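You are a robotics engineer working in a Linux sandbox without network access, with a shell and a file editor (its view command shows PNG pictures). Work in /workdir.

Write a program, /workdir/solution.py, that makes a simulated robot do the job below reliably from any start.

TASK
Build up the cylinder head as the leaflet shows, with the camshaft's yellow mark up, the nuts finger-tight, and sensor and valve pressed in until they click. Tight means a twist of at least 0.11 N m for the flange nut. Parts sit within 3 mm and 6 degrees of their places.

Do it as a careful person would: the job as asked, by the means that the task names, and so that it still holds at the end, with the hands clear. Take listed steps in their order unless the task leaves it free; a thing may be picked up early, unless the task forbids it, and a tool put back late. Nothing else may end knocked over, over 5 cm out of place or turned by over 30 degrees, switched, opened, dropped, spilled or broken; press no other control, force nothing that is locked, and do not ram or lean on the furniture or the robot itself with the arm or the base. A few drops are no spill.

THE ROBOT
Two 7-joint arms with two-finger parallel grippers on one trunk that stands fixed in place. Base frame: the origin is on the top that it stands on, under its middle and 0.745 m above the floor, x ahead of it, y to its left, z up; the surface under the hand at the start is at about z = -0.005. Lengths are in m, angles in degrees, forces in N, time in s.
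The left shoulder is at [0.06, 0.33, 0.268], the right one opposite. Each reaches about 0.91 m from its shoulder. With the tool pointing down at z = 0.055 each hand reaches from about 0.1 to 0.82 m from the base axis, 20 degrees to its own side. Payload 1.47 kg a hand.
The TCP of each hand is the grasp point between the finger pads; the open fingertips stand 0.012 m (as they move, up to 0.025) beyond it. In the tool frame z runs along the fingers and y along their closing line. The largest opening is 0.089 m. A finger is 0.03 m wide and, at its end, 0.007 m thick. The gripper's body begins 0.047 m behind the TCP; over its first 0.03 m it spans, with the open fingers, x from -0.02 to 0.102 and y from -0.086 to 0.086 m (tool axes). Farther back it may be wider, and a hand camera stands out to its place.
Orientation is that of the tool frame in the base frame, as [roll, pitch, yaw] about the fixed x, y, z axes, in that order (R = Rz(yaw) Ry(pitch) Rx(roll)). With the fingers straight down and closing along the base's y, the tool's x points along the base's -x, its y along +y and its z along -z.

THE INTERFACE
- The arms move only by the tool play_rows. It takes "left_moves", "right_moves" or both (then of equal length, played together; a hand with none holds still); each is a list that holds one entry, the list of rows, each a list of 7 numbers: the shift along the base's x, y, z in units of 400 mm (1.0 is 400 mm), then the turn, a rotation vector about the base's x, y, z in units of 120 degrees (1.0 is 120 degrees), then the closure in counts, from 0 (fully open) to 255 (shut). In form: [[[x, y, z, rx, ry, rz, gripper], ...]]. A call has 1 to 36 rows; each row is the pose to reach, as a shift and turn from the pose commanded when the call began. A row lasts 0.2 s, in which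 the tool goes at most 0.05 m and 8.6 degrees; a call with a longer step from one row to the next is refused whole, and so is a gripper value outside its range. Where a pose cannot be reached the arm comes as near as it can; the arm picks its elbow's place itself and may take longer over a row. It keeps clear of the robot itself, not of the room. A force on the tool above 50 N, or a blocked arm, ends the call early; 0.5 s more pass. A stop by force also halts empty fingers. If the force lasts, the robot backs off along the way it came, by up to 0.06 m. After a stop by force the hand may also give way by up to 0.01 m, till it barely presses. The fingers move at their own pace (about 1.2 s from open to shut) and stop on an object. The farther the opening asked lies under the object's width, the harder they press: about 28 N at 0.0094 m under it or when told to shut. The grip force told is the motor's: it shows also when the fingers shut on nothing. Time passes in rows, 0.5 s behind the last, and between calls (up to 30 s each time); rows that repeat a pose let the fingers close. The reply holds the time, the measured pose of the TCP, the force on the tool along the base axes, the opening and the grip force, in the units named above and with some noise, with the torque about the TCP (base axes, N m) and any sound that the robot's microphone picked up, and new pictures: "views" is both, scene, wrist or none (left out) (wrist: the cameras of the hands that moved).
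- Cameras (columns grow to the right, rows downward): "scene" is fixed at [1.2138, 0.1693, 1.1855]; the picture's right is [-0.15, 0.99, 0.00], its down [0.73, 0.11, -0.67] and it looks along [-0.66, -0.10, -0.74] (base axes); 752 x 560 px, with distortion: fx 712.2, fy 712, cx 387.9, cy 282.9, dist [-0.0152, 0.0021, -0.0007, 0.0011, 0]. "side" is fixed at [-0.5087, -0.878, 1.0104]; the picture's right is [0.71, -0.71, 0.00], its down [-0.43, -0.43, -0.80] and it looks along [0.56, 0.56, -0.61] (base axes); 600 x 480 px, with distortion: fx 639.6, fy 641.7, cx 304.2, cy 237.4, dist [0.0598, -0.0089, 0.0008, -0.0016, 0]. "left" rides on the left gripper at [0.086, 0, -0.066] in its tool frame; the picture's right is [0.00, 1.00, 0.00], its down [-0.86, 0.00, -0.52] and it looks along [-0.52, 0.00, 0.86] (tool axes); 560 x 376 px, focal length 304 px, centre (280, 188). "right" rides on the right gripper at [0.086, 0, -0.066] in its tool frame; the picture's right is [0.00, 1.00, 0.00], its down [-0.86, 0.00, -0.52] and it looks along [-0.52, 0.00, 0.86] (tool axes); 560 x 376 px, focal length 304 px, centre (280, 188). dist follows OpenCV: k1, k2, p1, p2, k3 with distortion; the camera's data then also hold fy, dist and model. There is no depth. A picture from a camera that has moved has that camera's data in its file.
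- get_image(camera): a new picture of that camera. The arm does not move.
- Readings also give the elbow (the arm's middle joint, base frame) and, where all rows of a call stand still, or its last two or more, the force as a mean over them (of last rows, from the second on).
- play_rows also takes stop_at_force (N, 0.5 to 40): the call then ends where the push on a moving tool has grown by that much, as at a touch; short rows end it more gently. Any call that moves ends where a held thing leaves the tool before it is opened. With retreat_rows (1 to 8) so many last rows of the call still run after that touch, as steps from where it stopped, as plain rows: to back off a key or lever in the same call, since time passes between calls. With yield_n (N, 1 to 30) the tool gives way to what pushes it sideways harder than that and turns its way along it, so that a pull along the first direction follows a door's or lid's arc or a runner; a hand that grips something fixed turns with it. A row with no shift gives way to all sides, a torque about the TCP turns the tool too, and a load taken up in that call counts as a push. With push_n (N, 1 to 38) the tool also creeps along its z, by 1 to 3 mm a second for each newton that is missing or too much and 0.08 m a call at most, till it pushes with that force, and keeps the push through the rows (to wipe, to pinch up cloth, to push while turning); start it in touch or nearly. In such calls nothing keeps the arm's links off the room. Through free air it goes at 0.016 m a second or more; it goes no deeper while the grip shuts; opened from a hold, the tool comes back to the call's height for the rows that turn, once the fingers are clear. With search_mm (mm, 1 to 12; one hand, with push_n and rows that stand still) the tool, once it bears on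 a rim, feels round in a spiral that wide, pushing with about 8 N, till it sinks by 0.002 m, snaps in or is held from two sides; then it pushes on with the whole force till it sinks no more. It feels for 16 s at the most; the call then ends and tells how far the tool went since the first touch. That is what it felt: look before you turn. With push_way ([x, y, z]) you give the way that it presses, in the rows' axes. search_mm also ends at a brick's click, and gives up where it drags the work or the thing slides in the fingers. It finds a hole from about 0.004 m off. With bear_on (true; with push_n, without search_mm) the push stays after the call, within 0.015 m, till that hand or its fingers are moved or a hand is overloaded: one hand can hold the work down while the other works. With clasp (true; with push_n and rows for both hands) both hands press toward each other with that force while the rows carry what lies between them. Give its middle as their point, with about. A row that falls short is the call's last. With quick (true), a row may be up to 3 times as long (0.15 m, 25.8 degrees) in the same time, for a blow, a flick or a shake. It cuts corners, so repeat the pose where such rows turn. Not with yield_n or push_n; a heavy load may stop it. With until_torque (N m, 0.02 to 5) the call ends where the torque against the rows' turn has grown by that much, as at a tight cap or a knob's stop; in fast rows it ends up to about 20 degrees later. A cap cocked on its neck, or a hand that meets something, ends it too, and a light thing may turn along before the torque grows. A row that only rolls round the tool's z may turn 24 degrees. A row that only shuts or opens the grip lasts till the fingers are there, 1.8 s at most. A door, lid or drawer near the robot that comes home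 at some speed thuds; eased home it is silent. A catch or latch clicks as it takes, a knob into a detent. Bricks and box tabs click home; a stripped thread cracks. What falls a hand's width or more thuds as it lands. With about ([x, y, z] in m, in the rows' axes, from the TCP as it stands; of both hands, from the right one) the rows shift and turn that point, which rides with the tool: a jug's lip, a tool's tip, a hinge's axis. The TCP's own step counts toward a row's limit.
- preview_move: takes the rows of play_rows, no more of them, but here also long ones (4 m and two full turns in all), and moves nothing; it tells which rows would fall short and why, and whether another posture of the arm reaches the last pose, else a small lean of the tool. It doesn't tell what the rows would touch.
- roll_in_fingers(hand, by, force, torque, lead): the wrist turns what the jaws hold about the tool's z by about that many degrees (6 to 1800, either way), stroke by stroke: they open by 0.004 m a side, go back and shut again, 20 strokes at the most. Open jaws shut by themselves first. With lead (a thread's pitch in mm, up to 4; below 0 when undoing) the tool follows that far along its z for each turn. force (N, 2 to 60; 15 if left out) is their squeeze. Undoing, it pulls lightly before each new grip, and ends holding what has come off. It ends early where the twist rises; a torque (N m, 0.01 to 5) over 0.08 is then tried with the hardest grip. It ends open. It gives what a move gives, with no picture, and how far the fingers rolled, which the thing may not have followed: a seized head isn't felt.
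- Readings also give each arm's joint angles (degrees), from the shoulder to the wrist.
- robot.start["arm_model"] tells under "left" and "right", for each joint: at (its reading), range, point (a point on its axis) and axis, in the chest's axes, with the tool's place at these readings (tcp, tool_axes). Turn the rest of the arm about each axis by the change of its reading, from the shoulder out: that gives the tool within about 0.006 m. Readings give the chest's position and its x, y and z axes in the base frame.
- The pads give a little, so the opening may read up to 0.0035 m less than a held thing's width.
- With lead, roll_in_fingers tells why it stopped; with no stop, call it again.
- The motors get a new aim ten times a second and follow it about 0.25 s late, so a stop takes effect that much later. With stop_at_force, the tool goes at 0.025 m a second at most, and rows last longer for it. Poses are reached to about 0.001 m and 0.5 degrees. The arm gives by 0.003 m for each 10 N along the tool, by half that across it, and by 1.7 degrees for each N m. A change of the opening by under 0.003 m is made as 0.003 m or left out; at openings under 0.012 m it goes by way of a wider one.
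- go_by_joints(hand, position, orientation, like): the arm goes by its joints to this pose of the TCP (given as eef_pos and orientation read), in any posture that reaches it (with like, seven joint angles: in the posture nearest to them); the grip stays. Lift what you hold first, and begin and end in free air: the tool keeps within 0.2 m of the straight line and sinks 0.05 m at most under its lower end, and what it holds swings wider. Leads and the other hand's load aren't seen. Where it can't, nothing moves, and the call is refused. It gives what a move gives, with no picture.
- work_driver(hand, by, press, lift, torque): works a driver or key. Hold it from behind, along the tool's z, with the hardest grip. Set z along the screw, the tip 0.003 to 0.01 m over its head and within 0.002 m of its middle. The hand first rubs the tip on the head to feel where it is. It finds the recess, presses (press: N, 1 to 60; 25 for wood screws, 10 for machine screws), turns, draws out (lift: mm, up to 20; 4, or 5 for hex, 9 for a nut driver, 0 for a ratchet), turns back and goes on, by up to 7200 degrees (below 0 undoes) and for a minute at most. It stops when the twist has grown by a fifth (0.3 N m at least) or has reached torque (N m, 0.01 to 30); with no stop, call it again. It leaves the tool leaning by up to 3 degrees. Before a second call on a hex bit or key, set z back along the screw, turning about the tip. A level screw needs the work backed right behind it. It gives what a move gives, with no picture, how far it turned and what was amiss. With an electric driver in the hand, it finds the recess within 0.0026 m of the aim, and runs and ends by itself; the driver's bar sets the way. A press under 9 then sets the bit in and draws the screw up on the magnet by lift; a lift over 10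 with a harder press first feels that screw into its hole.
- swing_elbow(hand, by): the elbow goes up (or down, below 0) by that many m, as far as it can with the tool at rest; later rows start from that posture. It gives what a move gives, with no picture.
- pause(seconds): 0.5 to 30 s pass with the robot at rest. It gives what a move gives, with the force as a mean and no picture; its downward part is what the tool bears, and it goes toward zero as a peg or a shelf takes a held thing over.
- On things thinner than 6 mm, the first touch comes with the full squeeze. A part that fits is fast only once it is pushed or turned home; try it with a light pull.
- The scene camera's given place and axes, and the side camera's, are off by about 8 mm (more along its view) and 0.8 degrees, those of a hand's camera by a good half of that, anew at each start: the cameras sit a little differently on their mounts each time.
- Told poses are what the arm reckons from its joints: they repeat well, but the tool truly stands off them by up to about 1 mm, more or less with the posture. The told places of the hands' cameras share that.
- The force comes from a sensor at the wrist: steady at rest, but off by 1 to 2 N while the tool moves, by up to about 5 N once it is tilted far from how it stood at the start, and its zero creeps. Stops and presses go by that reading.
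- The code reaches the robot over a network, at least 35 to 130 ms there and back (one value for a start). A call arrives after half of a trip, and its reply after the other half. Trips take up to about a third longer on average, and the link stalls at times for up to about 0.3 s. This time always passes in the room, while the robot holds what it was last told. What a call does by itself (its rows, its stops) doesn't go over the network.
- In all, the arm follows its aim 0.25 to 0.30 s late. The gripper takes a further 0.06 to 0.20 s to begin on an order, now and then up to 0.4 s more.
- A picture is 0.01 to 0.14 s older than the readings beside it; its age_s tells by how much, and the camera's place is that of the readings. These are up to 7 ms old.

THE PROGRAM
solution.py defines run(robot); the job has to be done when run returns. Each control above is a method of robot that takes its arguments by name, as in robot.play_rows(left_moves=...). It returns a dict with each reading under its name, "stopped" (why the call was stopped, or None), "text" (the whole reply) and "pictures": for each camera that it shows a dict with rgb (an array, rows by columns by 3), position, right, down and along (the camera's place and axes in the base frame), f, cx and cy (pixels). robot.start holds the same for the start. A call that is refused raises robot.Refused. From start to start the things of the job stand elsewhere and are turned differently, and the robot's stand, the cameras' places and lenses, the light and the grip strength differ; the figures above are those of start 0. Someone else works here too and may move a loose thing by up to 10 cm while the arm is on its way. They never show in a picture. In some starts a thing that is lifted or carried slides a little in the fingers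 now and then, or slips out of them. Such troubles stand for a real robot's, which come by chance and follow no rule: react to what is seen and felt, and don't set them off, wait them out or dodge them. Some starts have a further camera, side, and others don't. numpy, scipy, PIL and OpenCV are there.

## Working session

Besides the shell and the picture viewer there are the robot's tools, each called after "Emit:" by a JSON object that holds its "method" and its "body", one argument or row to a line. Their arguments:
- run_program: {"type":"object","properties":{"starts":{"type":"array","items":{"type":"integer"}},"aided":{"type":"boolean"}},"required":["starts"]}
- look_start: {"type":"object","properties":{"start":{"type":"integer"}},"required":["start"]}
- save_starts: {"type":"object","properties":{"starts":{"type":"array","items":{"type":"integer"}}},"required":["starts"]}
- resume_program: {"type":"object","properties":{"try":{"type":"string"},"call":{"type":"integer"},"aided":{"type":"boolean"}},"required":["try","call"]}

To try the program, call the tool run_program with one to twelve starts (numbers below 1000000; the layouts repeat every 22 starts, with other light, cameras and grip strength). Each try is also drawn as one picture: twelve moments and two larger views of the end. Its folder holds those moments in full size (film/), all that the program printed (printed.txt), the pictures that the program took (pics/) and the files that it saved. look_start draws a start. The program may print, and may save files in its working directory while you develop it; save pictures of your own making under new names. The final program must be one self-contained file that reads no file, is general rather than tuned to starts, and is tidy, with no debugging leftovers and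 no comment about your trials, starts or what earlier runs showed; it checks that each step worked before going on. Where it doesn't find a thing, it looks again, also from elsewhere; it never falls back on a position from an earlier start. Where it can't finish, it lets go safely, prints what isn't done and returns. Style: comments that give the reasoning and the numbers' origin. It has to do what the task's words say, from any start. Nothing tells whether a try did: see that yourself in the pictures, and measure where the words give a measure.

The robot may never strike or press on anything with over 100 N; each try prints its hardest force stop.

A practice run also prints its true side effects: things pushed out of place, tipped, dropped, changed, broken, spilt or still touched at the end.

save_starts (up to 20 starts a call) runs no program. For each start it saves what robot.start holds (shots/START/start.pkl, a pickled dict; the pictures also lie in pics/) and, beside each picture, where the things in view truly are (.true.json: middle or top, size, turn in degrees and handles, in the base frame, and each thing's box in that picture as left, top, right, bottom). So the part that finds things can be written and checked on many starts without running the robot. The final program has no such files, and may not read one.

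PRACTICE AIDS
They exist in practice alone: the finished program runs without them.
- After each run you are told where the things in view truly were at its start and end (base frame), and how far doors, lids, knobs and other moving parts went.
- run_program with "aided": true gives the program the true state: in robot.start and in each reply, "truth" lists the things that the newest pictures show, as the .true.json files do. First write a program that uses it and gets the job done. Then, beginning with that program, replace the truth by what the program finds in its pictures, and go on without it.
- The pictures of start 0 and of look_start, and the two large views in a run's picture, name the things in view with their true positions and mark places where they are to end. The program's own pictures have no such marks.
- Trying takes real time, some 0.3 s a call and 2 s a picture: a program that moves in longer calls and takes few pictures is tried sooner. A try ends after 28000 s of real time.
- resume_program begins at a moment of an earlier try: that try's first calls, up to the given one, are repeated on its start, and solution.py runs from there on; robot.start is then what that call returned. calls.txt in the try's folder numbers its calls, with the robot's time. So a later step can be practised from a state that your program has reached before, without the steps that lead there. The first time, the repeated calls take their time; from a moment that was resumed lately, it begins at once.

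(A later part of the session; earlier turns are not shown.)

```bash
cd /workdir; cat src/10_*.py src/20_*.py src/25_*.py
```

```text
"""Builds up the cylinder head in the leaflet's order.

The hand cameras survey the bench and are calibrated on the head's bolt holes. Each part is then
looked at from close by, gripped in a way that is clear of everything around it, and fitted by
feel. A part that cannot be gripped as its place needs is first put down on a free spot.

Poses are 4 x 4 matrices in the base frame. Lengths are in m, those of shapes in mm.
"""
import contextlib
import copy
import functools
import heapq
import itertools
import math
import re
from collections import Counter, namedtuple

import cv2
import numpy as np
from scipy import ndimage
from scipy.optimize import least_squares
from scipy.sparse.csgraph import dijkstra
from scipy.spatial.transform import Rotation as Rot

MM = 0.001
X, Y, UP = np.eye(3)
inverse = np.linalg.inv


class Failed(Exception):
    """An attempt did not work; another may be made."""


class Lost(Failed):
    """A part went missing; the second argument is the place where it was last known."""


# ---------------------------------------------------------------------------- geometry

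def length(v):
    return np.sqrt(dot(v, v))


def unit(v):
    return v / np.maximum(length(v), 1e-12)[..., None]


def dot(a, b):
    return np.einsum('...i,...i', a, b)


def apply(R, v):
    return (R @ np.asarray(v)[..., None])[..., 0]


def turn(axis, angle):
    """Rotation matrices about unit axes by angles in radians; both may be stacks."""
    vectors = np.asarray(axis) * np.asarray(angle)[..., None]
    return Rot.from_rotvec(vectors.reshape(-1, 3)).as_matrix().reshape(vectors.shape + (3,))


def angle_about(axis, a, b):
    """The turn about the axis, in radians, that takes direction a nearest to direction b."""
    return np.arctan2(dot(axis, np.cross(a, b)), dot(a, b) - dot(axis, a) * dot(axis, b))


def pose(p=(0, 0, 0), R=np.eye(3)):
    T = np.zeros(np.shape(R)[:-2] + (4, 4))
    T[..., :3, :3], T[..., :3, 3], T[..., 3, 3] = R, p, 1
    return T


def frame(origin, axes):
    """A pose from three axes that are told with few digits."""
    return pose(origin, Rot.from_matrix(np.transpose(axes)).as_matrix())


def raised(T, height):
    return pose(height * UP) @ T


def spin(axis, degrees):
    return pose(R=turn(axis, np.radians(degrees)))


def placed(T, points):
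    """Points of a frame in the frame around it; for a stack of poses, one set of points each."""
    return points @ T[..., :3, :3].swapaxes(-1, -2) + (T[:3, 3] if T.ndim == 2 else T[:, None, :3, 3])


def nudged(T, twist):
    """The pose shifted by twist[:3] and turned about its own origin by twist[3:]."""
    return pose(T[:3, 3] + twist[:3], Rot.from_rotvec(twist[3:]).as_matrix() @ T[:3, :3])


def degrees_apart(A, B):
    cosine = ((A[:3, :3] * B[:3, :3]).sum() - 1) / 2
    return np.degrees(np.arccos(np.clip(cosine, -1, 1)))


def pointing_down(yaw, tilt=0, roll=0):
    """A tool that points down, with its camera toward yaw; a positive tilt raises the camera."""
    return spin(UP, yaw) @ spin(X, 180 + roll) @ spin(Y, tilt)


def heading(v):
    return np.degrees(np.arctan2(v[1], v[0]))


class Grid:
    """Square cells over the bench; rows run along x, columns along y."""

    def __init__(self, low=(-0.12, -0.80), high=(0.88, 0.80), cell=0.002):
        self.low, self.cell = np.array(low), cell
        self.shape = tuple(np.round((high - self.low) / cell).astype(int))

    def index(self, points):
        cells = np.rint((points[..., :2] - self.low) / self.cell).astype(int)
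        return tuple(np.clip(cells[..., k], 0, self.shape[k] - 1) for k in (0, 1))

    def point(self, row, column):
        return self.low + self.cell * np.stack([row, column], -1)

    def cover(self, clouds):
        """The cells under the convex hulls of some clouds of points."""
        return hull_mask(self.shape, [((c[:, :2] - self.low) / self.cell)[:, ::-1] for c in clouds])


def hull_mask(shape, clouds):
    mask = np.zeros(shape, np.uint8)
    for cloud in clouds:
        corners = np.rint(np.clip(cloud, -4000, 4000) * 8).astype(np.int32)
        cv2.fillConvexPoly(mask, cv2.convexHull(corners), 1, shift=3)
    return mask > 0


def disc(cells):
    return np.uint8(np.hypot(*np.mgrid[-cells:cells + 1, -cells:cells + 1]) <= cells + 0.3)


def grown(mask, cells):
    return cv2.dilate(mask.astype(np.uint8), disc(cells)) > 0


BENCH = Grid()


class Room:
    """Whatever stands on the bench, as a map of heights: all is solid below its top."""

    REACHES = np.array([0, 1, 2, 4, 6, 9, 13, 18, 24, 31, 39])

    def __init__(self, floor, heights, things=()):
        self.floor, heights = floor, np.float32(np.where(heights > floor, heights, -1))
        for cloud in (cloud for thing in things for cloud in thing.clouds()):
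            np.maximum(heights, cloud[:, 2].max(), heights, where=BENCH.cover([cloud]))
        # Layer k holds the highest point within REACHES[k] cells.
        self.layers = np.dstack(list(itertools.accumulate(
            map(disc, np.diff(self.REACHES)), cv2.dilate, initial=heights)))
        self.aside = np.float32(np.r_[0, self.REACHES[:-1] + 1] * BENCH.cell)

    def from_things(self, points):
        """The distance of points from the nearest thing; at most 80 mm is told."""
        above = np.maximum(np.float32(points[..., 2:]) - self.layers[BENCH.index(points)], 0)
        return np.sqrt((above**2 + self.aside**2).min(-1, initial=0.08**2))

    def clearance(self, points):
        return np.minimum(self.from_things(points), points[..., 2] - self.floor)


# ---------------------------------------------------------------------------- shapes
# All sizes are in mm and were measured on the things themselves, with the hand cameras.

def ring(radius, x=0, y=0, corners=24):
    angles = np.arange(corners) * 2 * np.pi / corners
    return np.c_[x + radius * np.cos(angles), y + radius * np.sin(angles)]


def box(half_x, half_y, x=0, y=0):
    return np.array([[1, -1], [1, 1], [-1, 1], [-1, -1]]) * [half_x, half_y] + [x, y]


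def wrapped(*outlines):
    return cv2.convexHull(np.concatenate(outlines).astype(np.float32))[:, 0].astype(float)


def level(outline, z):
    return np.c_[outline, np.full(len(outline), z)]


def closed(line):
    return np.r_[line, line[:1]]


def dotted(a, b):
    """Points at most 3 mm apart, from a up to b."""
    return np.linspace(a, b, 1 + int(math.dist(a, b) / 0.003), endpoint=False)


def circle(radius, z, x=0, y=0):
    return closed(level(ring(radius, x, y), z))


class Shape:
    """Convex prisms (outline, bottom, top) along z, and lines that show on their faces."""

    def __init__(self, prisms, marks=()):
        self.prisms = [(outline * MM, low * MM, high * MM) for outline, low, high in prisms]
        rims = [level(outline, z) for outline, *ends in self.prisms for z in ends]
        self.lines = [closed(rim) for rim in rims] + [mark * MM for mark in marks]
        self.clouds = [np.r_[a, b] for a, b in zip(rims[::2], rims[1::2])]
        self.corners = np.concatenate(rims)
        self.faces = []
        for outline, low, high in self.prisms:
            normals = unit(np.cross(level(np.roll(outline, -1, 0) - outline, 0), UP))
            self.faces.append((np.r_[normals, [UP, -UP]],
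                               np.r_[dot(normals[:, :2], outline), high, -low]))

    def edges(self, eye):
        """Starts and ends of all edges and contours as seen from a point in the shape's frame."""
        starts, ends = [line[:-1] for line in self.lines], [line[1:] for line in self.lines]
        for (outline, low, high), (normals, offsets) in zip(self.prisms, self.faces):
            facing = (normals @ eye > offsets)[:-2]
            sharp = dot(normals[:-2], np.roll(normals[:-2], 1, 0)) < 0.8
            upright = outline[sharp | (facing != np.roll(facing, 1))]
            starts.append(level(upright, low))
            ends.append(level(upright, high))
        return np.concatenate(starts), np.concatenate(ends)

    def hides(self, points, eye):
        """Which lines of sight pass through the shape, deeper than a skin of 0.15 mm."""
        hidden = np.zeros(len(points), bool)
        for normals, offsets in self.faces:
            rate = (eye - points) @ normals.T + 1e-12
            crossing = (offsets - 0.15 * MM - points @ normals.T) / rate
            enters = np.where(rate < 0, crossing, 0).max(1, initial=0)
            hidden |= enters < np.where(rate > 0, crossing, 1).min(1, initial=1)
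        return hidden


class Thing:
    """A shape at a pose."""

    def __init__(self, shape, T):
        self.shape, self.T = shape, T

    @property
    def at(self):
        return self.T[:3, 3]

    def clouds(self):
        return [placed(self.T, cloud) for cloud in self.shape.clouds]

    def seen_from(self, T):
        return Thing(self.shape, inverse(T) @ self.T)

    def is_like(self, other):
        return (self.shape is other.shape and length(self.at - other.at) < 0.006
                and abs(self.T - other.T)[2, 2] < 0.5)

    def hides(self, points, eye):
        back = inverse(self.T)
        return self.shape.hides(placed(back, points), placed(back, eye))


# The head's frame: origin in the middle of its deck, x away from the robot, y along the camshaft.
DECK = 98.5
BOLT_HOLES = np.array([(x, y, 0) for x in (-42, 42) for y in (-145, -45, 45, 145)])
INLET_BORES, EXHAUST_BORES = (-101, -65, 65, 101), (-137, -30, 30, 137)
BEARINGS = (0, 167, -167)
STUDS = [(x, y) for y in BEARINGS for x in (-24, 24)]
SENSOR_BOSS, VALVE_BOSS = (-44, -83), (-44, 83)
PEDESTALS = [(box(33, 9, 0, y), 0, 42) for y in BEARINGS]
HEAD_BULK = Shape([(box(68, 184), -DECK, 0)] + PEDESTALS)
# The casting stands clear of the bench on two bolted rails.
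HEAD = Shape(
    [(box(69, 184), -75, 0)] + PEDESTALS + [(ring(3.9, x, y, 12), 42, 78) for x, y in STUDS]
    + [(box(87, 18, 0, y), -DECK, 5 - DECK) for y in (-127, 127)]
    + [(ring(6, x, y, 6), -DECK, 11 - DECK) for x in (-78, 78) for y in (-127, 127)]
    + [(ring(18, 0, y), 0, 14) for y in INLET_BORES]
    + [(ring(16.2, 0, y), 0, 14) for y in EXHAUST_BORES]
    + [(ring(13.5, *SENSOR_BOSS), 0, 18), (ring(10.5, *VALVE_BOSS), 0, 18)],
    [circle(radius, 0, x, y) for x, y, _ in BOLT_HOLES for radius in (5.2, 10)])

# The robot's feet are the arms' flanges and the camera post's base and bracket. With the arms'
# columns and the flat plates under them, they make its stand.
FOOT_PRISMS = [(ring(63, 60, 330), -8, 12), (ring(63, 60, -330), -8, 12),
               (ring(55), -10, 60), (box(90, 27, -15), 60, 105)]
FEET = Thing(Shape(FOOT_PRISMS), pose())
STAND = Thing(Shape(FOOT_PRISMS + [(outline + (60, y), -8, top) for y in (330, -330)
                                   for outline, top in ((box(87, 80), -2), (ring(46), 240))]), pose())


class Kind(Shape):
    """A kind of part. Its frame has z up, as it is fitted, and the origin on its axis.

    rests: the ways it can lie, the usual one first; each a turn about x and the origin's height.
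    spans: the directions along which the jaws can close on it, each with its width.
    """

    def __init__(self, name, prisms, marks, rests, spans, brass=False):
        super().__init__(prisms, marks)
        self.name, self.brass = name, brass
        self.rests = [pose(height * MM * UP) @ spin(X, angle) for angle, height in rests]
        self.spans = [(direction, width * MM) for direction, width in spans]
        self.surface = np.concatenate([
            level(dotted(a, b), z) for outline, low, high in self.prisms
            for a, b in itertools.pairwise(closed(outline)) for z, in [*dotted([low], [high]), [high]]])


def around(width, angles):
    return [(turn(UP, np.radians(angle)) @ X, width) for angle in angles]


def tappet(name, radius):
    """A bucket, open below, with a chamfer round its top."""
    return Kind(name, [(ring(radius), -13, 12.3)],
                [circle(radius - 0.7, 13), circle(radius - 2, -13)],
                [(0, 13), (90, radius), (180, 13)], around(2 * radius, range(0, 180, 15)) + [(UP, 26)])


def plug(name, radii, ends, brass):
    """Spigot, body and connector, one on the other. It lies level, or with one end on something."""
    return Kind(name, list(zip(map(ring, radii), ends, ends[1:])), [],
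                [(90, radii[1]), (72, radii[1] + 4), (108, radii[1] + 4)],
                [(X, 2 * radii[1]), (UP, ends[-1] - ends[0])], brass)


def cap_arch(y):
    angles = np.linspace(0, np.pi, 13)
    return np.c_[12 * np.cos(angles), np.full(13, y), 12 * np.sin(angles) - 13]


def lobe(z, phase):
    nose = 14 * np.cos(np.radians(phase)), 14 * np.sin(np.radians(phase))
    return wrapped(ring(15), ring(6, *nose)), z - 5.5, z + 5.5


INLET, EXHAUST = tappet('inlet tappet', 15), tappet('exhaust tappet', 13)
CAP = Kind('bearing cap', [(wrapped(ring(9, -24), ring(9, 24)), -13, 13)],
           [circle(4.6, z, x) for x in (-24, 24) for z in (-13, 13)] + [cap_arch(-9), cap_arch(9)],
           [(0, 13), (90, 9), (180, 13)], [(Y, 18), (UP, 26), (X, 66)])
NUT = Kind('flange nut', [(ring(8.5), -6, -4), (ring(7.5, corners=6), -4, 6)],
           [circle(4.2, z) for z in (-6, 6)], [(0, 6), (101, 7.5), (180, 6)],
           around(13, (30, 90, 150)) + [(X, 17)], brass=True)
SENSOR = plug('sensor', (8.2, 13.5, 7.7), (-34.7, -17.3, 17.3, 30), brass=True)
VALVE = plug('valve', (5.9, 10.7, 7.6), (-29, -11.1, 11.1, 23.6), brass=False)
PLUGS = SENSOR, VALVE
# The camshaft's z runs from the middle journal to the sprocket, and its y toward the yellow mark.
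LOBES = {-137: 225, -101: 315, -65: 45, -30: 315, 30: 225, 65: 135, 101: 45, 137: 135}
CAMSHAFT = Kind('camshaft', [(ring(10), -182, 195), (ring(25.5), 195, 201),
                             (ring(14), 154, 156), (ring(14), 178, 180)]
                + [(ring(11.4), z - 10, z + 10) for z in BEARINGS]
                + [lobe(z, phase) for z, phase in LOBES.items()], [], [], [])


# ---------------------------------------------------------------------------- the robot's body

FULL_GAP = 0.0887
CAMERA_AT, CAMERA_LOOKS = np.array([0.086, 0, -0.066]), np.array([-0.52, 0, 0.86])


def looking_at(target, distance, yaw, tilt):
    """The tool pose that has a target in the middle of its picture; tilt 31 looks straight down."""
    return pose(target) @ pointing_down(yaw, tilt) @ pose(-CAMERA_AT - distance * CAMERA_LOOKS)


def fingertip(gap):
    """How far the fingertips stand beyond the TCP: each finger swings on a 55 mm link."""
    return np.sqrt(0.055**2 - (gap / 2 - 0.009)**2) - 0.030


def jaws(gap):
    """Both fingers with their linkage, in the tool's frame."""
    inner, tip = gap / 2 / MM, fingertip(gap) / MM
    # Half the width, then from and to beyond the pad's face, then from and to behind the tip.
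    blocks = ((15.5, 0, 7, 0, 9), (15.5, 0, 13, 9, 39), (10, 2, 22, 39, 50), (10, 0, 33, 50, 66),
              (8, 0, 41, 66, 76), (8, 0, 46, 76, 100))
    return Shape([(box(half, (far - near) / 2, 0, side * (inner + (far + near) / 2)),
                   tip - back, tip - front)
                  for half, near, far, front, back in blocks for side in (1, -1)])


# The gripper's body in two steps, the box on its back, the camera, its strut, and the flange.
PALM = Shape([(box(21, 45), -77, -47), (box(37, 50), -150, -77), (box(13, 18, -43), -120, -82),
              (box(15, 15, 95), -100, -64), (box(29, 15, 66), -130, -85), (box(40, 40), -180, -150)])


@functools.lru_cache(None)
def skin(gap, spacing):
    """Points on the hand's blocks, about so far apart near the tips and twice that elsewhere."""
    points = []
    for block in jaws(gap).clouds + PALM.clouds:
        low, high = block.min(0), block.max(0)
        counts = np.ceil((high - low) / spacing / (1 if high[2] > 0 else 2)).astype(int)
        steps = np.indices(counts + 1).reshape(3, -1).T
        points.append(low + (high - low) * steps[(steps % counts == 0).any(1)] / counts)
    return np.concatenate(points)


def beads(capsules):
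    """Capsules (from, to, radius) in mm, as the centres and radii of balls 30 mm apart, in m."""
    balls = np.concatenate([np.linspace((*a, radius), (*b, radius), 2 + int(math.dist(a, b) / 30))
                            for a, b, radius in capsules]) * MM
    return balls[:, :3], balls[:, 3]


def distance_to(points, centres, radii):
    """From each point to the nearest of some balls; points and centres may both be stacks."""
    squares = (dot(points, points)[..., None] + dot(centres, centres)[..., None, :]
               - 2 * points @ centres.swapaxes(-1, -2))
    return (np.sqrt(abs(squares)) - radii).min(-1)


# The arms' columns, and the camera post that leans back between them.
TRUNK = beads([((60, 330, 0), (60, 330, 268), 46), ((60, -330, 0), (60, -330, 268), 46),
               ((0, 0, 100), (-200, 0, 900), 18)])


class Arm:
    """An arm's kinematics, from the joint axes that the robot reports. Postures are in degrees."""

    # For each link, capsules round the right arm as it points straight up, from its shoulder.
    LINKS = (
        [((0, 0, 0), (0, 20, 0), 50)],
        [((0, 68, 0), (0, 68, 90), 46), ((0, 68, 90), (0, 0, 150), 42)],
        [((0, 0, 150), (0, 0, 230), 45), ((0, 0, 230), (52, 0, 293), 45)],
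        [((52, -65, 293), (-10, -65, 345), 44), ((-10, -65, 345), (-25, 0, 410), 40)],
        [((-25, 0, 410), (-25, 0, 490), 42), ((-25, 0, 490), (-25, -60, 560), 26),
         ((-25, -60, 560), (-25, -55, 636), 32)],
        [((-25, -20, 636), (-101, 0, 636), 42), ((-101, 0, 636), (-101, 0, 720), 42)])
    # The same for the hand, in the tool's frame.
    HAND = (((0, 0, -95), (0, 0, -160), 45), ((0, -45, -45), (0, 45, -45), 25),
            ((30, 0, -110), (92, 0, -82), 22), ((0, -30, 5), (0, 30, 5), 0))

    def __init__(self, start, side):
        model = start['arm_model'][side]
        chest = frame(start['chest position'], start['chest axes'])
        self.range = np.array(model['range'])
        self.axis, self.point = unit(model['axis'] @ chest[:3, :3].T), placed(chest, model['point'])
        # All is referred to the posture in which every joint reads zero.
        links = self.links(-np.array(model['at']))
        self.axis = apply(links[:, :3, :3], self.axis)
        self.point = apply(links[:, :3, :3], self.point) + links[:, :3, 3]
        self.upright = links[6] @ chest @ frame(model['tcp'], model['tool_axes'])
        self.shoulder, self.outward = self.point[1], np.sign(self.point[1, 1])
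        centres, radii = zip(*map(beads, self.LINKS))
        self.centres = [self.shoulder + c * [1, -self.outward, 1] for c in centres]
        self.centres.append(placed(self.upright, beads(self.HAND)[0]))
        self.radii = np.concatenate([*radii, beads(self.HAND)[1]])
        self.link = np.repeat(range(7), [len(c) for c in self.centres])

    def links(self, postures):
        """How each link has moved from the zero posture, for one posture or a stack."""
        moved = [np.eye(4)]
        for axis, point, angles in zip(self.axis, self.point, np.radians(postures).T):
            R = turn(axis, angles)
            moved.append(moved[-1] @ pose(point - R @ point, R))
        return np.array(moved[1:])

    def tool(self, postures):
        return self.links(postures)[6] @ self.upright

    def balls(self, postures):
        return np.concatenate(list(map(placed, self.links(postures), self.centres)), -2)

    def sweep(self, a, b):
        """How far any part from the elbow on moves between two postures."""
        return length(self.balls(a) - self.balls(b))[self.link > 1].max()

    def postures(self, T):
        """Postures that reach a tool pose: for each angle of the last joint, in closed form."""
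        a, shoulder, elbow, wrist = self.axis, *self.point[1::2]
        last = T @ inverse(self.upright)
        q7 = np.radians(np.arange(-170, 171))
        R6 = last[:3, :3] @ turn(a[6], -q7)
        reach = placed(last, self.point[6]) + R6 @ (wrist - self.point[6]) - shoulder
        # The distance from shoulder to wrist sets the elbow.
        upper, fore = length(elbow - shoulder), length(wrist - elbow)
        bend = (upper**2 + fore**2 - dot(reach, reach)) / (2 * upper * fore)
        q4 = angle_about(a[3], wrist - elbow, shoulder - elbow) - np.arccos(bend.clip(-1, 1))
        q4 = (q4 + np.pi / 2) % (2 * np.pi) - np.pi / 2
        R4 = turn(a[3], q4)
        bent, aim = unit(elbow - shoulder + R4 @ (wrist - elbow)), unit(reach)
        normal = unit(np.cross(bent, aim))
        aimed = turn(normal, angle_about(normal, bent, aim))
        # The arm then swivels about that line until the fifth and sixth axes are square.
        a5, a6 = apply(aimed, R4 @ a[4]), R6 @ a[5]
        fixed = dot(aim, a5) * dot(aim, a6)
        c, s = dot(a5, a6) - fixed, dot(np.cross(aim, a5), a6)
        square = -fixed / np.maximum(np.hypot(c, s), 1e-9)
        found = []
        for branch, side in itertools.product((1, -1), repeat=2):
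            R3 = turn(aim, np.arctan2(s, c) + branch * np.arccos(square.clip(-1, 1))) @ aimed
            R56, a2 = (R3 @ R4).swapaxes(1, 2) @ R6, side * unit(np.cross(a[0], R3 @ a[2]))
            found.append(np.c_[
                angle_about(a[0], a[1], a2), angle_about(a2, a[2], R3 @ a[2]),
                -angle_about(a[2], a[1], apply(R3.swapaxes(1, 2), a2)), q4,
                angle_about(a[4], a[5], R56 @ a[5]), -angle_about(a[5], a[4], a[4] @ R56), q7,
            ][(abs(bend) < 1) & (abs(square) < 1)])
        q = np.degrees(np.concatenate(found))
        # Postures with the wrist turned over are left out: the controller does not always find them.
        return q[((q > self.range[:, 0] + 6) & (q < self.range[:, 1] - 6)).all(1)
                 & (abs(q[:, 4]) < 100) & (q[:, 5] > 0)]

    def strain(self, postures, T):
        """How awkward postures are. Best is the arm facing its work, with the elbow up, the wrist
        bent the usual way and all joints far from their stops."""
        q1, q2, q3, q4, q5, q6, q7 = postures.T
        facing = -self.outward * heading(T[:3, 3] - self.shoulder)
        return (0.3 * (abs(q1 - facing) + abs(q3) + abs(q5)) + 2 * abs(q3 * np.sin(np.radians(q2)))
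                + 3 * np.maximum([20 - q6, 35 - q4, q4 - 165, abs(q7) - 150], 0).sum(0))
```

```bash
cd /workdir; cat src/30_*.py src/35_*.py src/40_*.py
```

```text
# ---------------------------------------------------------------------------- pictures

class Camera:
    """What is learnt about a hand's camera: its error on the mount, and how it renders colours."""

    def __init__(self):
        self.mount = np.zeros(6)
        self.grey = np.zeros(3)
        self.bench = np.zeros(3)


class View:
    """A picture as three log channels: brightness, green against red, and red against blue."""

    def __init__(self, picture, camera, tool, gap):
        self.camera = camera
        self.told = frame(picture['position'], [picture[k] for k in ('right', 'down', 'along')])
        self.lens = np.array([[picture['f'], 0, picture['cx']], [0, picture['f'], picture['cy']], UP])
        # The 10 grey levels keep the grain of dark pixels from swamping their colour.
        red, green, blue = cv2.split(np.log(picture['rgb'].astype(np.float32) + 10))
        self.colour = cv2.merge([(red + green + blue) / 3, green - red, red - blue])
        self.size, self.burnt_out = np.array(red.shape[::-1]), picture['rgb'][..., 0] > 248
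        self.fingers = grown(self.outline([Thing(jaws(gap), tool)]), 5)

    @property
    def T(self):
        return self.told @ nudged(np.eye(4), self.camera.mount)

    @property
    def eye(self):
        return self.T[:3, 3]

    def project(self, points):
        seen = placed(inverse(self.T), points) @ self.lens.T
        return seen[..., :2] / np.maximum(seen[..., 2:], 1e-3)

    def outline(self, things):
        clouds = [self.project(cloud) for thing in things for cloud in thing.clouds()]
        return hull_mask(self.size[::-1], clouds)

    def sees(self, points, things=()):
        pixels = self.project(points)
        column, row = np.clip(np.rint(pixels), 0, self.size - 1).astype(int).T
        seen = ((pixels > 3) & (pixels < self.size - 4)).all(1) & ~self.fingers[row, column]
        for thing in things:
            seen[seen] = ~thing.hides(points[seen], self.eye)
        return seen

    def sample(self, pixels):
        return cv2.remap(self.colour, pixels.astype(np.float32), None, cv2.INTER_LINEAR,
                         borderMode=cv2.BORDER_REPLICATE)

    def flatten(self, image, grid, z):
        """The image as it would lie on the level plane at height z."""
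        plane = np.c_[grid.cell * Y, grid.cell * X, [*grid.low, z] - self.eye]
        return cv2.warpPerspective(image, self.lens @ self.T[:3, :3].T @ plane, grid.shape[::-1],
                                   flags=cv2.INTER_LINEAR | cv2.WARP_INVERSE_MAP)

    def shadow(self, things, grid, z):
        """The cells of the level plane at height z that lie behind the things."""
        eye, cast = self.eye, []
        for cloud in (cloud for thing in things for cloud in thing.clouds()):
            if cloud[:, 2].max() > z:
                drop = eye[2] - np.clip(cloud[:, 2:], z, eye[2] - 0.01)
                cast.append(eye + (cloud - eye) * (eye[2] - z) / drop)
        return grid.cover(cast)


def peaks(scores, spacing):
    """The local maxima over a stack of maps, highest first: the score, its map and its cell."""
    top = scores.max(0)
    cells = zip(*np.nonzero((top == ndimage.maximum_filter(top, spacing)) & (top > 0)))
    return sorted(((top[cell], scores[:, cell[0], cell[1]].argmax(), cell) for cell in cells),
                  reverse=True)


def find_head(views):
    """The head's pose to a few mm: a light deck with a row of dark bores, between its bolt holes."""
    grid, z = Grid((0.12, -0.6), (0.78, 0.6), 0.003), (DECK - 5) * MM
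    total, count = np.zeros(grid.shape, np.float32), np.full(grid.shape, 1e-3, np.float32)
    for view in views:
        usable = (~view.fingers).astype(np.float32)
        light = view.colour[..., 0] - np.median(view.colour[..., 0])
        total += view.flatten(light * usable, grid, z)
        count += view.flatten(usable, grid, z)
    patch = Grid((-0.06, -0.165), (0.06, 0.165), grid.cell)
    dark = Shape([(ring(13, 0, y), 0, 0) for y in INLET_BORES + EXHAUST_BORES]
                 + [(ring(6, x, y), 0, 0) for x, y in [*BOLT_HOLES[:, :2], SENSOR_BOSS, VALVE_BOSS]])
    yaws = range(-30, 31)
    scores = np.array([
        cv2.matchTemplate(total / count, cv2.blur(pattern, (3, 3)), cv2.TM_CCOEFF) for pattern in
        (np.float32(~patch.cover(Thing(dark, spin(UP, yaw)).clouds())) for yaw in yaws)])
    heads = [Thing(HEAD, pose((*grid.point(*cell) - patch.low, z)) @ spin(UP, yaws[best]))
             for _, best, cell in peaks(scores, 15)[:5]]
    return max(heads, key=lambda head: sum(len(bolt_holes(view, head, 0.014)[0]) for view in views))


def bolt_hole(view, expected, reach):
    """The pixel at the middle of a dark bolt hole within reach of a point, or None."""
    half = 0.008 + reach
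    grid = Grid(expected[:2] - half, expected[:2] + half, 0.0004)
    radius = np.hypot(*np.mgrid[-20:21, -20:21]) * grid.cell
    pattern = np.clip((radius - 0.005) / 0.001, -1, 1).astype(np.float32)
    flat = view.flatten(view.colour, grid, expected[2])[..., 0]
    score = cv2.matchTemplate(np.exp(flat), pattern, cv2.TM_CCOEFF_NORMED,
                              mask=np.float32(radius < 0.008))
    score = np.nan_to_num(score, posinf=0, neginf=0)
    i, j = np.unravel_index(score.argmax(), score.shape)
    if not 0.8 < score[i, j] < 1 or min(i, j) == 0 or max(i, j) == len(score) - 1:
        return None
    between = [(a - c) / (2 * (a - 2 * b + c))
               for a, b, c in (score[i - 1:i + 2, j], score[i, j - 1:j + 2])]
    return view.project([*grid.point(i + 20 + between[0], j + 20 + between[1]), expected[2]])


def bolt_holes(view, head, reach, others=()):
    """The bolt holes that a picture shows: their places on the head, and their pixels."""
    holes = BOLT_HOLES * MM
    holes = holes[view.sees(placed(head.T, holes), [head, STAND, *others])]
    found = [(hole, bolt_hole(view, placed(head.T, hole), reach)) for hole in holes]
    found = [(hole, pixel) for hole, pixel in found if pixel is not None]
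    return [np.array([pair[k] for pair in found]).reshape(-1, 3 - k) for k in (0, 1)]


def calibrate(views, head, reaches):
    """Fits the head's pose and the cameras' mounts to the bolt holes; returns the misses in px."""
    cameras = list(dict.fromkeys(view.camera for view in views))
    for reach in reaches:
        start = head.T
        seen = [(view, *bolt_holes(view, head, reach)) for view in views]
        seen = [entry for entry in seen if len(entry[1])]

        def misses(x):
            head.T = nudged(start, [*x[:3], 0, 0, x[3]])
            for camera, mount in zip(cameras, x[4:].reshape(-1, 6)):
                camera.mount = mount
            # Mounts are off by about 4 mm and 0.5 degrees; that much counts as 0.2 px.
            prior = x[4:].reshape(-1, 6) * np.repeat([50, 22], 3)
            return np.concatenate([(view.project(placed(head.T, holes)) - pixels).ravel()
                                   for view, holes, pixels in seen] + [prior.ravel()])

        guess = np.concatenate([np.zeros(4)] + [camera.mount for camera in cameras])
        left = misses(least_squares(misses, guess, loss='soft_l1', f_scale=0.5, x_scale=MM).x)
    return length(left[:-6 * len(cameras)].reshape(-1, 2))


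class EdgeScan:
    """A thing's edges as one picture should show them, and the edges that it does show nearby."""

    STEP = 0.5

    def __init__(self, thing, view, twists, others):
        edges = thing.shape.edges(placed(inverse(thing.T), view.eye))
        start, end = (placed(thing.T, points) for points in edges)
        span = view.project(end) - view.project(start)
        pieces = np.clip(np.ceil(length(span) / 4), 1, 80).astype(int)
        edge = np.repeat(np.arange(len(span)), pieces)
        share = np.concatenate([(np.arange(n) + 0.5) / n for n in pieces])
        points = start[edge] + share[:, None] * (end - start)[edge]
        seen = view.sees(points, [thing, *others])
        points, edge = points[seen], edge[seen]
        self.weight = (length(span) / pieces)[edge]
        if len(points):
            pixels, along = view.project(points), unit(span[edge])
            across = along[:, ::-1] * [1, -1]
            self.rates = np.array([
                dot(view.project(points + t[:3] + np.cross(t[3:], points - thing.at)) - pixels, across)
                for t in twists])
            self.half = int(min(1.2 * length(self.rates.T).max() + 4, 60) / self.STEP)
            self.peaks = self.scan(view, pixels, along, across)

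    def scan(self, view, pixels, along, across):
        """Edge strength, 0 to 1, across each sample; zero except where the change is steepest."""
        offsets = self.STEP * np.arange(-self.half, self.half + 1)
        lines = pixels[:, None] + offsets[:, None] * across[:, None]
        # Shadows change brightness but not colour, so colour counts for more.
        before, on, after = (view.sample(lines + side * along[:, None]) * np.float32([1, 2, 1])
                             for side in (-1.2, 0, 1.2))
        slope = length(ndimage.gaussian_filter1d(before + on + after, 1.6, 1, 1)) / 3 / self.STEP
        askew = length(ndimage.gaussian_filter1d(after - before, 1.6, 1)) / 2.4
        strength = np.maximum(slope**2 - 2 * askew**2, 0)
        return (slope == ndimage.maximum_filter1d(slope, 3, 1)) * strength / (strength + 0.04**2)

    def blur(self, pixels):
        reach = int(3 * pixels / self.STEP)
        falloff = -0.5 * (np.arange(-reach, reach + 1) * self.STEP / pixels)**2
        self.ridges = np.exp(ndimage.grey_dilation(np.log(self.peaks + 1e-4), structure=falloff[None]))

    def matched(self, amounts):
        """The length of edge, in px, that is borne out after so much of each twist."""
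        place = np.clip(amounts @ self.rates / self.STEP + self.half, 0, 2 * self.half - 0.01)
        low, rows = place.astype(int), np.arange(len(self.weight))
        below, above = self.ridges[rows, low], self.ridges[rows, low + 1]
        return (below + (above - below) * (place - low)) @ self.weight


def freedom(shift=0.0, rise=0.0, turns=()):
    """Twists for a fit: a level shift, a change of height, and turns as (axis, degrees)."""
    twists = [np.r_[size * way, 0, 0, 0] for size, way in ((shift, X), (shift, Y), (rise, UP)) if size]
    return np.array(twists + [np.r_[0, 0, 0, np.radians(size) * axis] for axis, size in turns])


def fit(thing, views, twists, others=()):
    """Moves a thing, within the twists, onto its edges in the pictures.

    Returns the share of its visible edges that the pictures bear out, and their length in px.
    """
    random = np.random.default_rng(0)
    for scale, sharpness, tries in ((1, 1.6, 400), (0.4, 1.0, 150), (0.15, 0.7, 50)):
        scans = [EdgeScan(thing, view, twists * scale, others) for view in views]
        scans = [scan for scan in scans if len(scan.weight)]
        if not scans:
            return 0, 0
        for scan in scans:
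            scan.blur(sharpness)
        best = np.zeros(len(twists))
        for spread, count in ((1, tries), (0.4, 50), (0.2, 40), (0.08, 30)):
            amounts = np.r_[[best], best + random.uniform(-spread, spread, (count, len(twists)))]
            matched = sum(scan.matched(amounts) for scan in scans)
            best = amounts[matched.argmax()]
        thing.T = nudged(thing.T, best @ twists * scale)
    visible = sum(scan.weight.sum() for scan in scans)
    return matched.max() / visible, visible


# ---------------------------------------------------------------------------- reading the bench

def learn_colours(views, head):
    """Notes how each camera renders the bare bench and the colourless metal of the deck."""
    deck = placed(head.T, np.mgrid[-0.056:0.06:0.028, -0.15:0.151:0.01, 0:1].reshape(3, -1).T)
    bench = np.mgrid[0.14:0.6:0.02, -0.4:0.5:0.02, 0:1].reshape(3, -1).T
    for camera in {view.camera for view in views}:
        grey, green = (np.concatenate([
            view.sample(view.project(points)[None])[0][view.sees(points, [head, STAND])]
            for view in views if view.camera is camera]) for points in (deck, bench))
        # The brighter half of the deck may be burnt out to white.
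        camera.grey = np.median(grey[grey[:, 0] <= np.median(grey[:, 0])], 0)
        camera.bench = np.median(green, 0)


def tints(colour):
    """From colours in which the bench is (0, 1, .) and grey (., 0, 0): how much each looks like
    bench, and how much like brass or wood, from 0 to 1.

    Both benches, green and blue, have more green than red. So have shiny sides that mirror
    them; only top faces can be relied on to stand out.
    """
    light, green, red = np.moveaxis(colour, -1, 0)
    warm = np.clip((red - 0.2) / 0.2, 0, 1) * (green < 1)
    bench = np.clip((green - 0.35) / 0.3, 0, 1) * np.clip((0.7 - light) / 0.2, 0, 1)
    return bench * (1 - warm), warm


def balanced(view):
    grey, bench = view.camera.grey, view.camera.bench
    colour = (view.colour - np.float32(grey)) / np.float32([1, bench[1] - grey[1], 1])
    colour[view.burnt_out, 1] = 0
    green = abs(colour[..., 1] - 1) < 0.3
    colour[..., 0] -= np.median(colour[green, 0]) if green.mean() > 0.05 else bench[0] - grey[0]
    return colour


def see_through(view, fixtures):
    """The pixels that show open bench or a fixture, and so empty space in front of it."""
    colour = cv2.GaussianBlur(balanced(view), (0, 0), 1.0)
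    bench, warm = tints(colour)
    # A green carton or a mirroring side is told from the bench by the sharp edge around it.
    slope = sum(cv2.Sobel(colour[..., :2], -1, *way)**2 for way in ((1, 0), (0, 1))) / 64
    smooth = (bench > 0.5) & (slope @ np.float32([1, 0.16]) < 0.04**2) & (colour[..., 1] < 1.9)
    _, labels = cv2.connectedComponents(np.uint8(smooth), connectivity=4)
    area = np.bincount(labels.ravel())
    wide = (area > 1500) & (np.bincount(labels.ravel(), colour[..., 1].ravel()) < 1.5 * area)
    clear = (wide[labels] & smooth) | (view.outline(fixtures) & (warm < 0.5))
    # Specks of dirt and the seams along the fixtures are closed up.
    return ~grown(~grown(clear, 3), 3) & ~view.fingers


def carve(views, head, floor):
    """How high things stand on the bench, or may stand where no picture shows; and the bench's extent."""
    grid, fixtures = Grid(cell=2 * BENCH.cell), [Thing(HEAD_BULK, head.T), STAND]
    through = [np.uint8(see_through(view, fixtures)) * 255 for view in views]
    heights, rising = np.zeros(grid.shape, np.float32), True
    for height in np.r_[0.006:0.06:0.006, 0.06:0.305:0.012]:
        z, solid = floor + height, np.ones(grid.shape, bool)
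        for view, clear in zip(views, through):
            if view.eye[2] > z + 0.02:
                solid &= (view.flatten(clear, grid, z) < 200) | view.shadow(fixtures, grid, z)
        # Up to 45 mm a top face may stand on sides that look like bench; higher up nothing floats.
        rising = solid & (rising | (height < 0.045))
        heights[rising] = height + 0.004
    heights = np.kron(heights, np.ones((2, 2), np.float32))
    wide_open = grown(~grown(heights > 0, 15), 12)
    extent = BENCH.cover([BENCH.point(*np.nonzero(wide_open))])
    # No picture shows what is behind the columns, and the hands do not go there.
    unseen = Thing(Shape([(box(90, 700, -40), 0, 0)]), pose())
    known = grown(BENCH.cover(head.clouds() + FEET.clouds() + unseen.clouds()), 3)
    return heights * (extent & ~known), extent


class Mosaic:
    """The pictures merged on a level plane: what lies at that height comes out sharp."""

    def __init__(self, views, grid, z, fixtures):
        self.grid = grid
        total = np.zeros(grid.shape + (4,), np.float32)
        x, y = (np.float32(low + grid.cell * np.arange(n)) for low, n in zip(grid.low, grid.shape))
        for view in views:
            flat = view.flatten(np.dstack([balanced(view), np.float32(~view.fingers)]), grid, z)
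            # Views from straight above count most: they show the least of the things' sides.
            aside = (x[:, None] - float(view.eye[0]))**2 + (y - float(view.eye[1]))**2
            weight = flat[..., 3] * cv2.blur(flat[..., 3], (15, 15))**6 / (0.02 + aside)**2
            flat[..., 3] = 1
            total += flat * (weight * ~view.shadow(fixtures, grid, z))[..., None]
        self.colour = total[..., :3] / np.maximum(total[..., 3:], 1e-3)
        bench, self.warm = tints(self.colour)
        self.solid = (1 - bench) * (total[..., 3] > 1)
        self.edges = edge_field(self.colour * np.float32([1, 0.5, 1]), 0.08)

    def matches(self, thing):
        """For each cell, how well the thing's outline would match with its origin there."""
        reach = self.grid.cell * np.ceil(length(thing.shape.corners).max() / self.grid.cell + 3)
        fine = Grid([-reach - self.grid.cell / 3] * 2, [reach + self.grid.cell * 2 / 3] * 2,
                    self.grid.cell / 3)
        inside = cv2.resize(np.float32(fine.cover(thing.clouds())), None, fx=1 / 3, fy=1 / 3,
                            interpolation=cv2.INTER_AREA)
        outline = edge_field(inside[..., None], 0.5)
        edges = sum(cv2.filter2D(a, -1, b) for a, b in zip(self.edges, outline))
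        tint = 0.5 + 0.5 * self.warm if thing.shape.brass else 1 - self.warm
        filled = cv2.filter2D(self.solid * tint, -1, inside / inside.sum())
        return np.float32(edges / np.hypot(*outline).sum() * filled)


def edge_field(image, soft):
    """Edge directions as doubled angles, so that it is the same which side is the darker."""
    dx, dy = (cv2.Sobel(image, -1, *way).reshape(image.shape) / 8 for way in ((0, 1), (1, 0)))
    power = dot(dx, dx) + dot(dy, dy) + soft**2
    return (dot(dx, dx) - dot(dy, dy)) / power, 2 * dot(dx, dy) / power
```

```bash
cd /workdir; cat src/45_*.py src/50_*.py
```

```text
def best_views(thing, views, fixtures, count=3):
    """The views that show most of a thing, from nearest by."""
    points = placed(thing.T, thing.shape.corners[::7])
    worth = {}
    for view in sorted(views, key=lambda view: length(view.eye - thing.at)):
        share = view.sees(points, fixtures).mean()
        if share:
            worth[view] = share**2 / length(view.eye - thing.at)
        if len(worth) > 2 * count:
            break
    return sorted(worth, key=worth.get, reverse=True)[:count]


def is_round(part):
    """Whether a part looks the same from all sides, as it stands."""
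    return part.shape in (INLET, EXHAUST) and abs(part.T[2, 2]) > 0.9


def leeway(part, shift):
    """The twists within which a part that lies still is fitted."""
    axis, across = part.T[:3, 2], unit(np.cross(UP, part.T[:3, 2]))
    if part.shape is CAMSHAFT:
        return freedom(shift, shift, [(UP, 300 * shift), (across, 300 * shift), (axis, 12)])
    if part.shape in PLUGS and abs(axis[2]) > 0.05:
        return freedom(shift, shift, [(UP, 10), (across, 18)])
    return freedom(shift, 0, [] if is_round(part) else [(UP, 30 if part.shape is NUT else 10)])


def recognise(part, views, others):
    """Fits a part anew, also turned in the ways that leave its outline much the same.

    Returns the share of its edges that the pictures bear out.
    """
    share = fit(part, views, leeway(part, 0.005), others)[0]
    if part.shape is CAMSHAFT:
        turns = [spin(UP, angle) for angle in range(0, 360, 24)]
    else:
        turns = [spin(X if abs(part.T[2, 2]) > 0.9 else unit(part.T[2, :3] * [1, 1, 0]), 180)]
    # A likeness has to be better by more than the scatter of the fits.
    best = share + 0.02
    for other in [Thing(part.shape, part.T @ T) for T in turns]:
        other_share = fit(other, views, leeway(other, 0.004), others)[0]
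        if other_share > best:
            part.T, share, best = other.T, other_share, other_share
    return share


def guess_camshaft(views, grid, floor, fixtures):
    """Yields evidence and pose. It lies on its cradle with its axis 39 mm up, or tipped by the sprocket."""
    mosaic = Mosaic(views, grid, floor + 0.03, fixtures)
    yaws = range(0, 180, 2)
    scores = np.array([mosaic.matches(Thing(CAMSHAFT, spin(UP, yaw) @ spin(X, 90))) for yaw in yaws])
    for (_, best, cell), flip, (height, pitch) in itertools.product(
            peaks(scores, 7)[:2], (0, 180), ((0.039, 0), (0.020, 2))):
        shaft = Thing(CAMSHAFT, pose([*grid.point(*cell), floor + height])
                      @ spin(UP, yaws[best] + flip) @ spin(X, 90 - pitch))
        yield fit(shaft, best_views(shaft, views, fixtures), leeway(shaft, 0.006), fixtures)[0], shaft


def guess_parts(wanted, views, grid, floor, fixtures, taken):
    """Yields evidence and pose for small parts on a level surface; wanted counts each kind."""
    low, high = (Mosaic(views, grid, floor + height, fixtures) for height in (0.011, 0.026))
    free = ~taken[BENCH.index(grid.point(*np.indices(grid.shape)))]
    for kind, rest in ((kind, rest) for kind in wanted for rest in kind.rests):
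        on_end = abs(rest[2, 2]) > 0.9
        mosaic = high if on_end and kind is not NUT else low
        yaws = [0] if on_end and kind is not CAP else range(0, 180 if on_end else 360, 15)
        scores = free * np.array([mosaic.matches(Thing(kind, spin(UP, yaw) @ rest)) for yaw in yaws])
        usual = rest is kind.rests[0]
        likely = peaks(scores, 9)[:18 if usual else 8 if wanted.total() < 4 else 4]
        for (match, best, cell), flip in itertools.product(likely, [0] if on_end else [0, 180]):
            part = Thing(kind, pose([*grid.point(*cell), floor]) @ spin(UP, yaws[best] + flip) @ rest)
            seen_in = best_views(part, views, fixtures)
            share, visible = fit(part, seen_in, leeway(part, 0.004), fixtures)
            # Any clutter bears out some 30 % of a shape's edges; long outlines prove more.
            size = visible / sum((1 / length(view.eye - part.at) for view in seen_in), 1e-9)
            if taken[BENCH.cover(part.clouds())].mean() < 0.4:
                yield (share - 0.3) * np.sqrt(size) * match * (1 if usual else 0.7), part


# ---------------------------------------------------------------------------- moving a hand

# From this height over its goal, the hand has a last look and then goes straight down.
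HOVER = 0.075


class Hand:
    """One arm with its gripper and camera. The load is what it holds, placed in the tool's frame."""

    def __init__(self, robot, side):
        self.robot, self.side, self.reply = robot, side, robot.start
        self.arm, self.camera = Arm(robot.start, side), Camera()
        self.opening, self.load, self.other = self.gap, None, None
        # Only one arm works at a time; the other one reckons with this posture.
        self.resting = self.joints

    def reading(self, name):
        return np.array(self.reply[f'{self.side}_{name}'])

    @property
    def T(self):
        return pose(self.reading('eef_pos'),
                    Rot.from_euler('xyz', self.reading('orientation'), degrees=True).as_matrix())

    @property
    def gap(self):
        return float(self.reading('finger_gap'))

    @property
    def joints(self):
        return self.reading('joint angles')

    @property
    def held(self):
        return Thing(self.load.shape, self.T @ self.load.T)

    def holding(self, load):
        """A copy of the hand with another load, to plan with."""
        twin = copy.copy(self)
        twin.load = load
        return twin

    def call(self, control, **arguments):
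        """Runs a control and returns why it stopped, if it did."""
        self.reply = getattr(self.robot, control)(**arguments)
        stopped = self.reply['stopped'] or ''
        if self.load and ('left the tool' in stopped or self.gap < 0.005):
            part, self.load = self.held, None
            raise Lost(f'the {part.shape.name} slipped out of the fingers', part.at)
        return stopped

    def rows(self, T, step):
        """A straight move. It starts from the measured pose, so it mends what the last one missed."""
        here = self.T
        shift, swing = (T - here)[:3, 3], Rot.from_matrix((T @ inverse(here))[:3, :3]).as_rotvec(True)
        count = int(min(max(length(shift) / step, length(swing) / 7) + 1, 36))
        return {f'{self.side}_moves': [[
            np.r_[share * shift / 0.4, share * swing / 120, 255 * max(1 - self.opening / FULL_GAP, 0)]
            .tolist() for share in np.arange(1, count + 1) / count]]}

    def feel(self, T, step=0.005, **how):
        """Moves in a way that may meet something; returns why it stopped, if it did."""
        rows = self.rows(T, step)
        if length((T - self.T)[:3, 3]) > 0.02:
            short = re.findall(r'short by ([.\d]+) m and ([.\d]+)', self.robot.preview_move(**rows)['text'])
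            if (np.array(short, float).reshape(-1, 2) > (0.003, 2)).any():
                raise Failed('the arm cannot go straight there')
        return self.call('play_rows', **rows, **how)

    def move(self, T, step=0.03):
        if self.feel(T, step):
            raise Failed('the hand met something')

    def lower(self, T, step):
        """Goes down to a pose, or until it touches; returns how far above the pose it is then."""
        self.feel(T, step, stop_at_force=5)
        return (self.T - T)[2, 3]

    def press(self, force, depth):
        """Presses down up to a force, by some depth at most; returns whether it heard a click.

        The arm gives 0.3 to 0.8 mm for each newton, so a step of 1.2 mm adds 4 N at most. Under
        the load it also bends sideways, which would jam a plug, so each step yields to that.
        """
        unloaded, start = self.reading('ft_force'), self.T
        asked = push = gone = np.zeros(3)
        for _ in range(int((depth + force * 0.8 * MM) / 0.0012) + 1):
            step = np.r_[push[:2] * 0.2 * MM, -0.0012]
            self.feel(pose(step) @ self.T)
            asked, gone = asked + step, (self.T - start)[:3, 3]
            push, clicked = self.reading('ft_force') - unloaded, self.heard('snap|click')
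            if clicked or push[2] > force or -gone[2] > depth:
                break
        self.feel(pose(gone - asked) @ self.T)
        return clicked

    def heard(self, sounds):
        return bool(re.search(f'heard:.*({sounds})', self.reply['text']))

    def open(self, gap):
        self.load, self.opening = None, gap
        self.feel(self.T)

    def look(self):
        # A row that stands still lets the arm settle first: pictures are older than readings.
        self.feel(self.T, views='wrist')
        return View(self.reply['pictures'][self.side], self.camera, self.T, self.gap)

    def swept_by_load(self):
        """Points on the load. The camshaft can pivot in the jaws until it meets the gripper, at 35 degrees."""
        if not self.load:
            return np.zeros((0, 3))
        sag = 35 * np.sign(self.load.T[0, 2]) * (self.load.shape is CAMSHAFT)
        return np.concatenate([placed(spin(Y, angle) @ self.load.T, self.load.shape.corners[::7])
                               for angle in {0, sag}])

    def clearance(self, tools, room):
        points = np.r_[skin(round(self.gap, 2), 0.012), self.swept_by_load()]
        return room.clearance(placed(tools, points)).min(-1)

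    def slack(self, postures, room):
        """How much nearer the arm might come to anything, in each posture.

        The controller keeps an arm up to 28 mm from itself and the trunk, as they are modelled
        here, and up to 42 mm from the other arm.
        """
        arm, other = self.arm, (self.other.arm.balls(self.other.resting), self.other.arm.radii)
        balls, outer = arm.balls(postures), arm.link > 2
        shoulder = balls[:, arm.link < 2], arm.radii[arm.link < 2]
        carried = placed(arm.tool(postures), self.swept_by_load())
        gaps = [(room.clearance(balls) - arm.radii - 0.012)[:, outer & (arm.link < 6)]]
        for own, body, margin in ((outer, TRUNK, 0.028), (outer, other, 0.042), (arm.link > 4, shoulder, 0.028)):
            gaps += [distance_to(balls[:, own], *body) - arm.radii[own] - margin,
                     distance_to(carried, *body) - 0.012]
        return np.concatenate(gaps, 1).min(1)

    def posture(self, T, room, near=None):
        """The easiest clear posture for a pose, or the nearest to another, and its cost."""
        postures, best = self.arm.postures(T), (None, np.inf)
        cost = self.arm.strain(postures, T) if near is None else length(postures - near)
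        for batch in np.split(cost.argsort(), range(4, len(cost), 40)):
            if not len(batch) or best[1] < cost[batch[0]]:
                break
            slack = self.slack(postures[batch], room)
            total = np.where(slack > 0, cost[batch] + 3000 * np.maximum(0.015 - slack, 0), np.inf)
            if total.min() < best[1]:
                best = postures[batch[total.argmin()]], total.min()
        return best

    def stance(self, T, room):
        """The posture in free air from which the arm gets smoothly down to a pose, or None."""
        (below, cost), top = self.posture(T, room), self.free_air(raised(T, HOVER), room)
        for step in np.linspace(T, top, 2 + int((top - T)[2, 3] / 0.04))[1:]:
            above = self.posture(step, room, below)[0] if cost < 150 else None
            if above is None or self.arm.sweep(below, above) > 0.08:
                return None
            below = above
        return below

    def free_air(self, T, room):
        """The pose, raised until hand and load have 25 mm of room."""
        for height in np.arange(0, 0.6, 0.02):
            if self.clearance(raised(T, height), room) >= 0.025:
                return raised(T, height)
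        raise Failed('there is no free air above the place')

    def travel(self, T, room, stance=None):
        """Goes straight up into free air, and from there by the joints to the free air over a pose."""
        if stance is None:
            stance = self.posture(self.free_air(T, room), room)[0]
        if stance is None:
            raise Failed('the place is out of reach')
        if self.clearance(self.T, room) < 0.02:
            self.move(self.free_air(self.T, room), 0.02)
        self.swing(stance, room)

    def swing(self, goal, room):
        """Takes the shortest clear chain of joint moves through postures high over the bench."""
        ends = [self.joints, goal]
        steps = np.r_[np.outer((0.06, 0.13, 0.22, 0.32), UP), level(ring(0.12, corners=5), 0.05)]
        stations = [self.posture(pose(step) @ self.arm.tool(end), room, end)
                    for end in ends for step in steps]
        stations += [self.posture(self.outstretched(yaw, 0.36), room) for yaw in range(-120, 121, 30)]
        postures = np.array(ends + [posture for posture, cost in stations if cost < np.inf])
        # Each stop on the way costs as much as 25 degrees of travel.
        cost = length((postures[:, None] - postures) * [1, 2, 1, 1, 0.5, 0.5, 0.2]) + 25
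        here = refusals = 0
        while here != 1:
            following = dijkstra(cost, indices=1, return_predecessors=True)[1]
            if following[here] < 0 or refusals > 3:
                raise Failed('there is no clear way')
            a = here
            while a != 1 and self.way_is_clear(postures[a], postures[following[a]], room):
                a = following[a]
            if a == 1 and self.go_by_joints(postures[following[here]]):
                here = following[here]
            else:
                a, refusals = (here, refusals + 1) if a == 1 else (a, refusals)
                cost[a, following[a]] = cost[following[a], a] = np.inf
                postures[here] = self.joints

    def outstretched(self, yaw, radius):
        """A pose high over the bench, in the direction yaw from the shoulder."""
        place = self.arm.shoulder + turn(UP, np.radians(yaw)) @ [radius, 0, 0.15]
        return pose(place) @ pointing_down(yaw)

    def way_is_clear(self, start, goal, room):
        """From a tight spot, any way will do on which it gets no tighter."""
        postures = np.linspace(start, goal, 3 + int(abs(goal - start).max() / 2))
        return all(spare.min() > min(spare[0], 0) - MM for spare in (
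            self.clearance(self.arm.tool(postures), room) - 0.015, self.slack(postures, room)))

    def go_by_joints(self, goal):
        """Turns all joints evenly to a posture; returns whether the controller went along.

        On a wide or sagging arc, or a long move through odd postures, it may seek a posture and
        a way of its own, blind to the room. Such moves are cut into pieces.
        """
        def in_one_piece(postures, points):
            bulge = length(points - np.linspace(points[0], points[-1], len(points))).max()
            odd = postures[:, 5].min() < 25 or abs(postures[:, 4]).max() > 70
            return (bulge < 0.17 and points[:, 2].min() > points[[0, -1], 2].min() - 0.035
                    and not (odd and np.ptp(postures, axis=0).max() > 22))

        postures, most = np.linspace(self.joints, goal, 33), 32
        while len(postures) > 1 and most:
            tools = self.arm.tool(postures[:most + 1])
            end = max((k for k in range(1, len(tools))
                       if in_one_piece(postures[:k + 1], tools[:k + 1, :3, 3])), default=1)
            try:
                stopped = self.call(
                    'go_by_joints', hand=self.side, position=tools[end, :3, 3].tolist(),
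                    orientation=Rot.from_matrix(tools[end, :3, :3]).as_euler('xyz', True).tolist(),
                    like=postures[end].tolist())
            except self.robot.Refused:
                most = end // 2
                continue
            if stopped or abs(self.joints - postures[end]).max() > 60:
                raise Failed('the arm did not get where it was sent')
            postures = postures[end:]
        return len(postures) == 1
```

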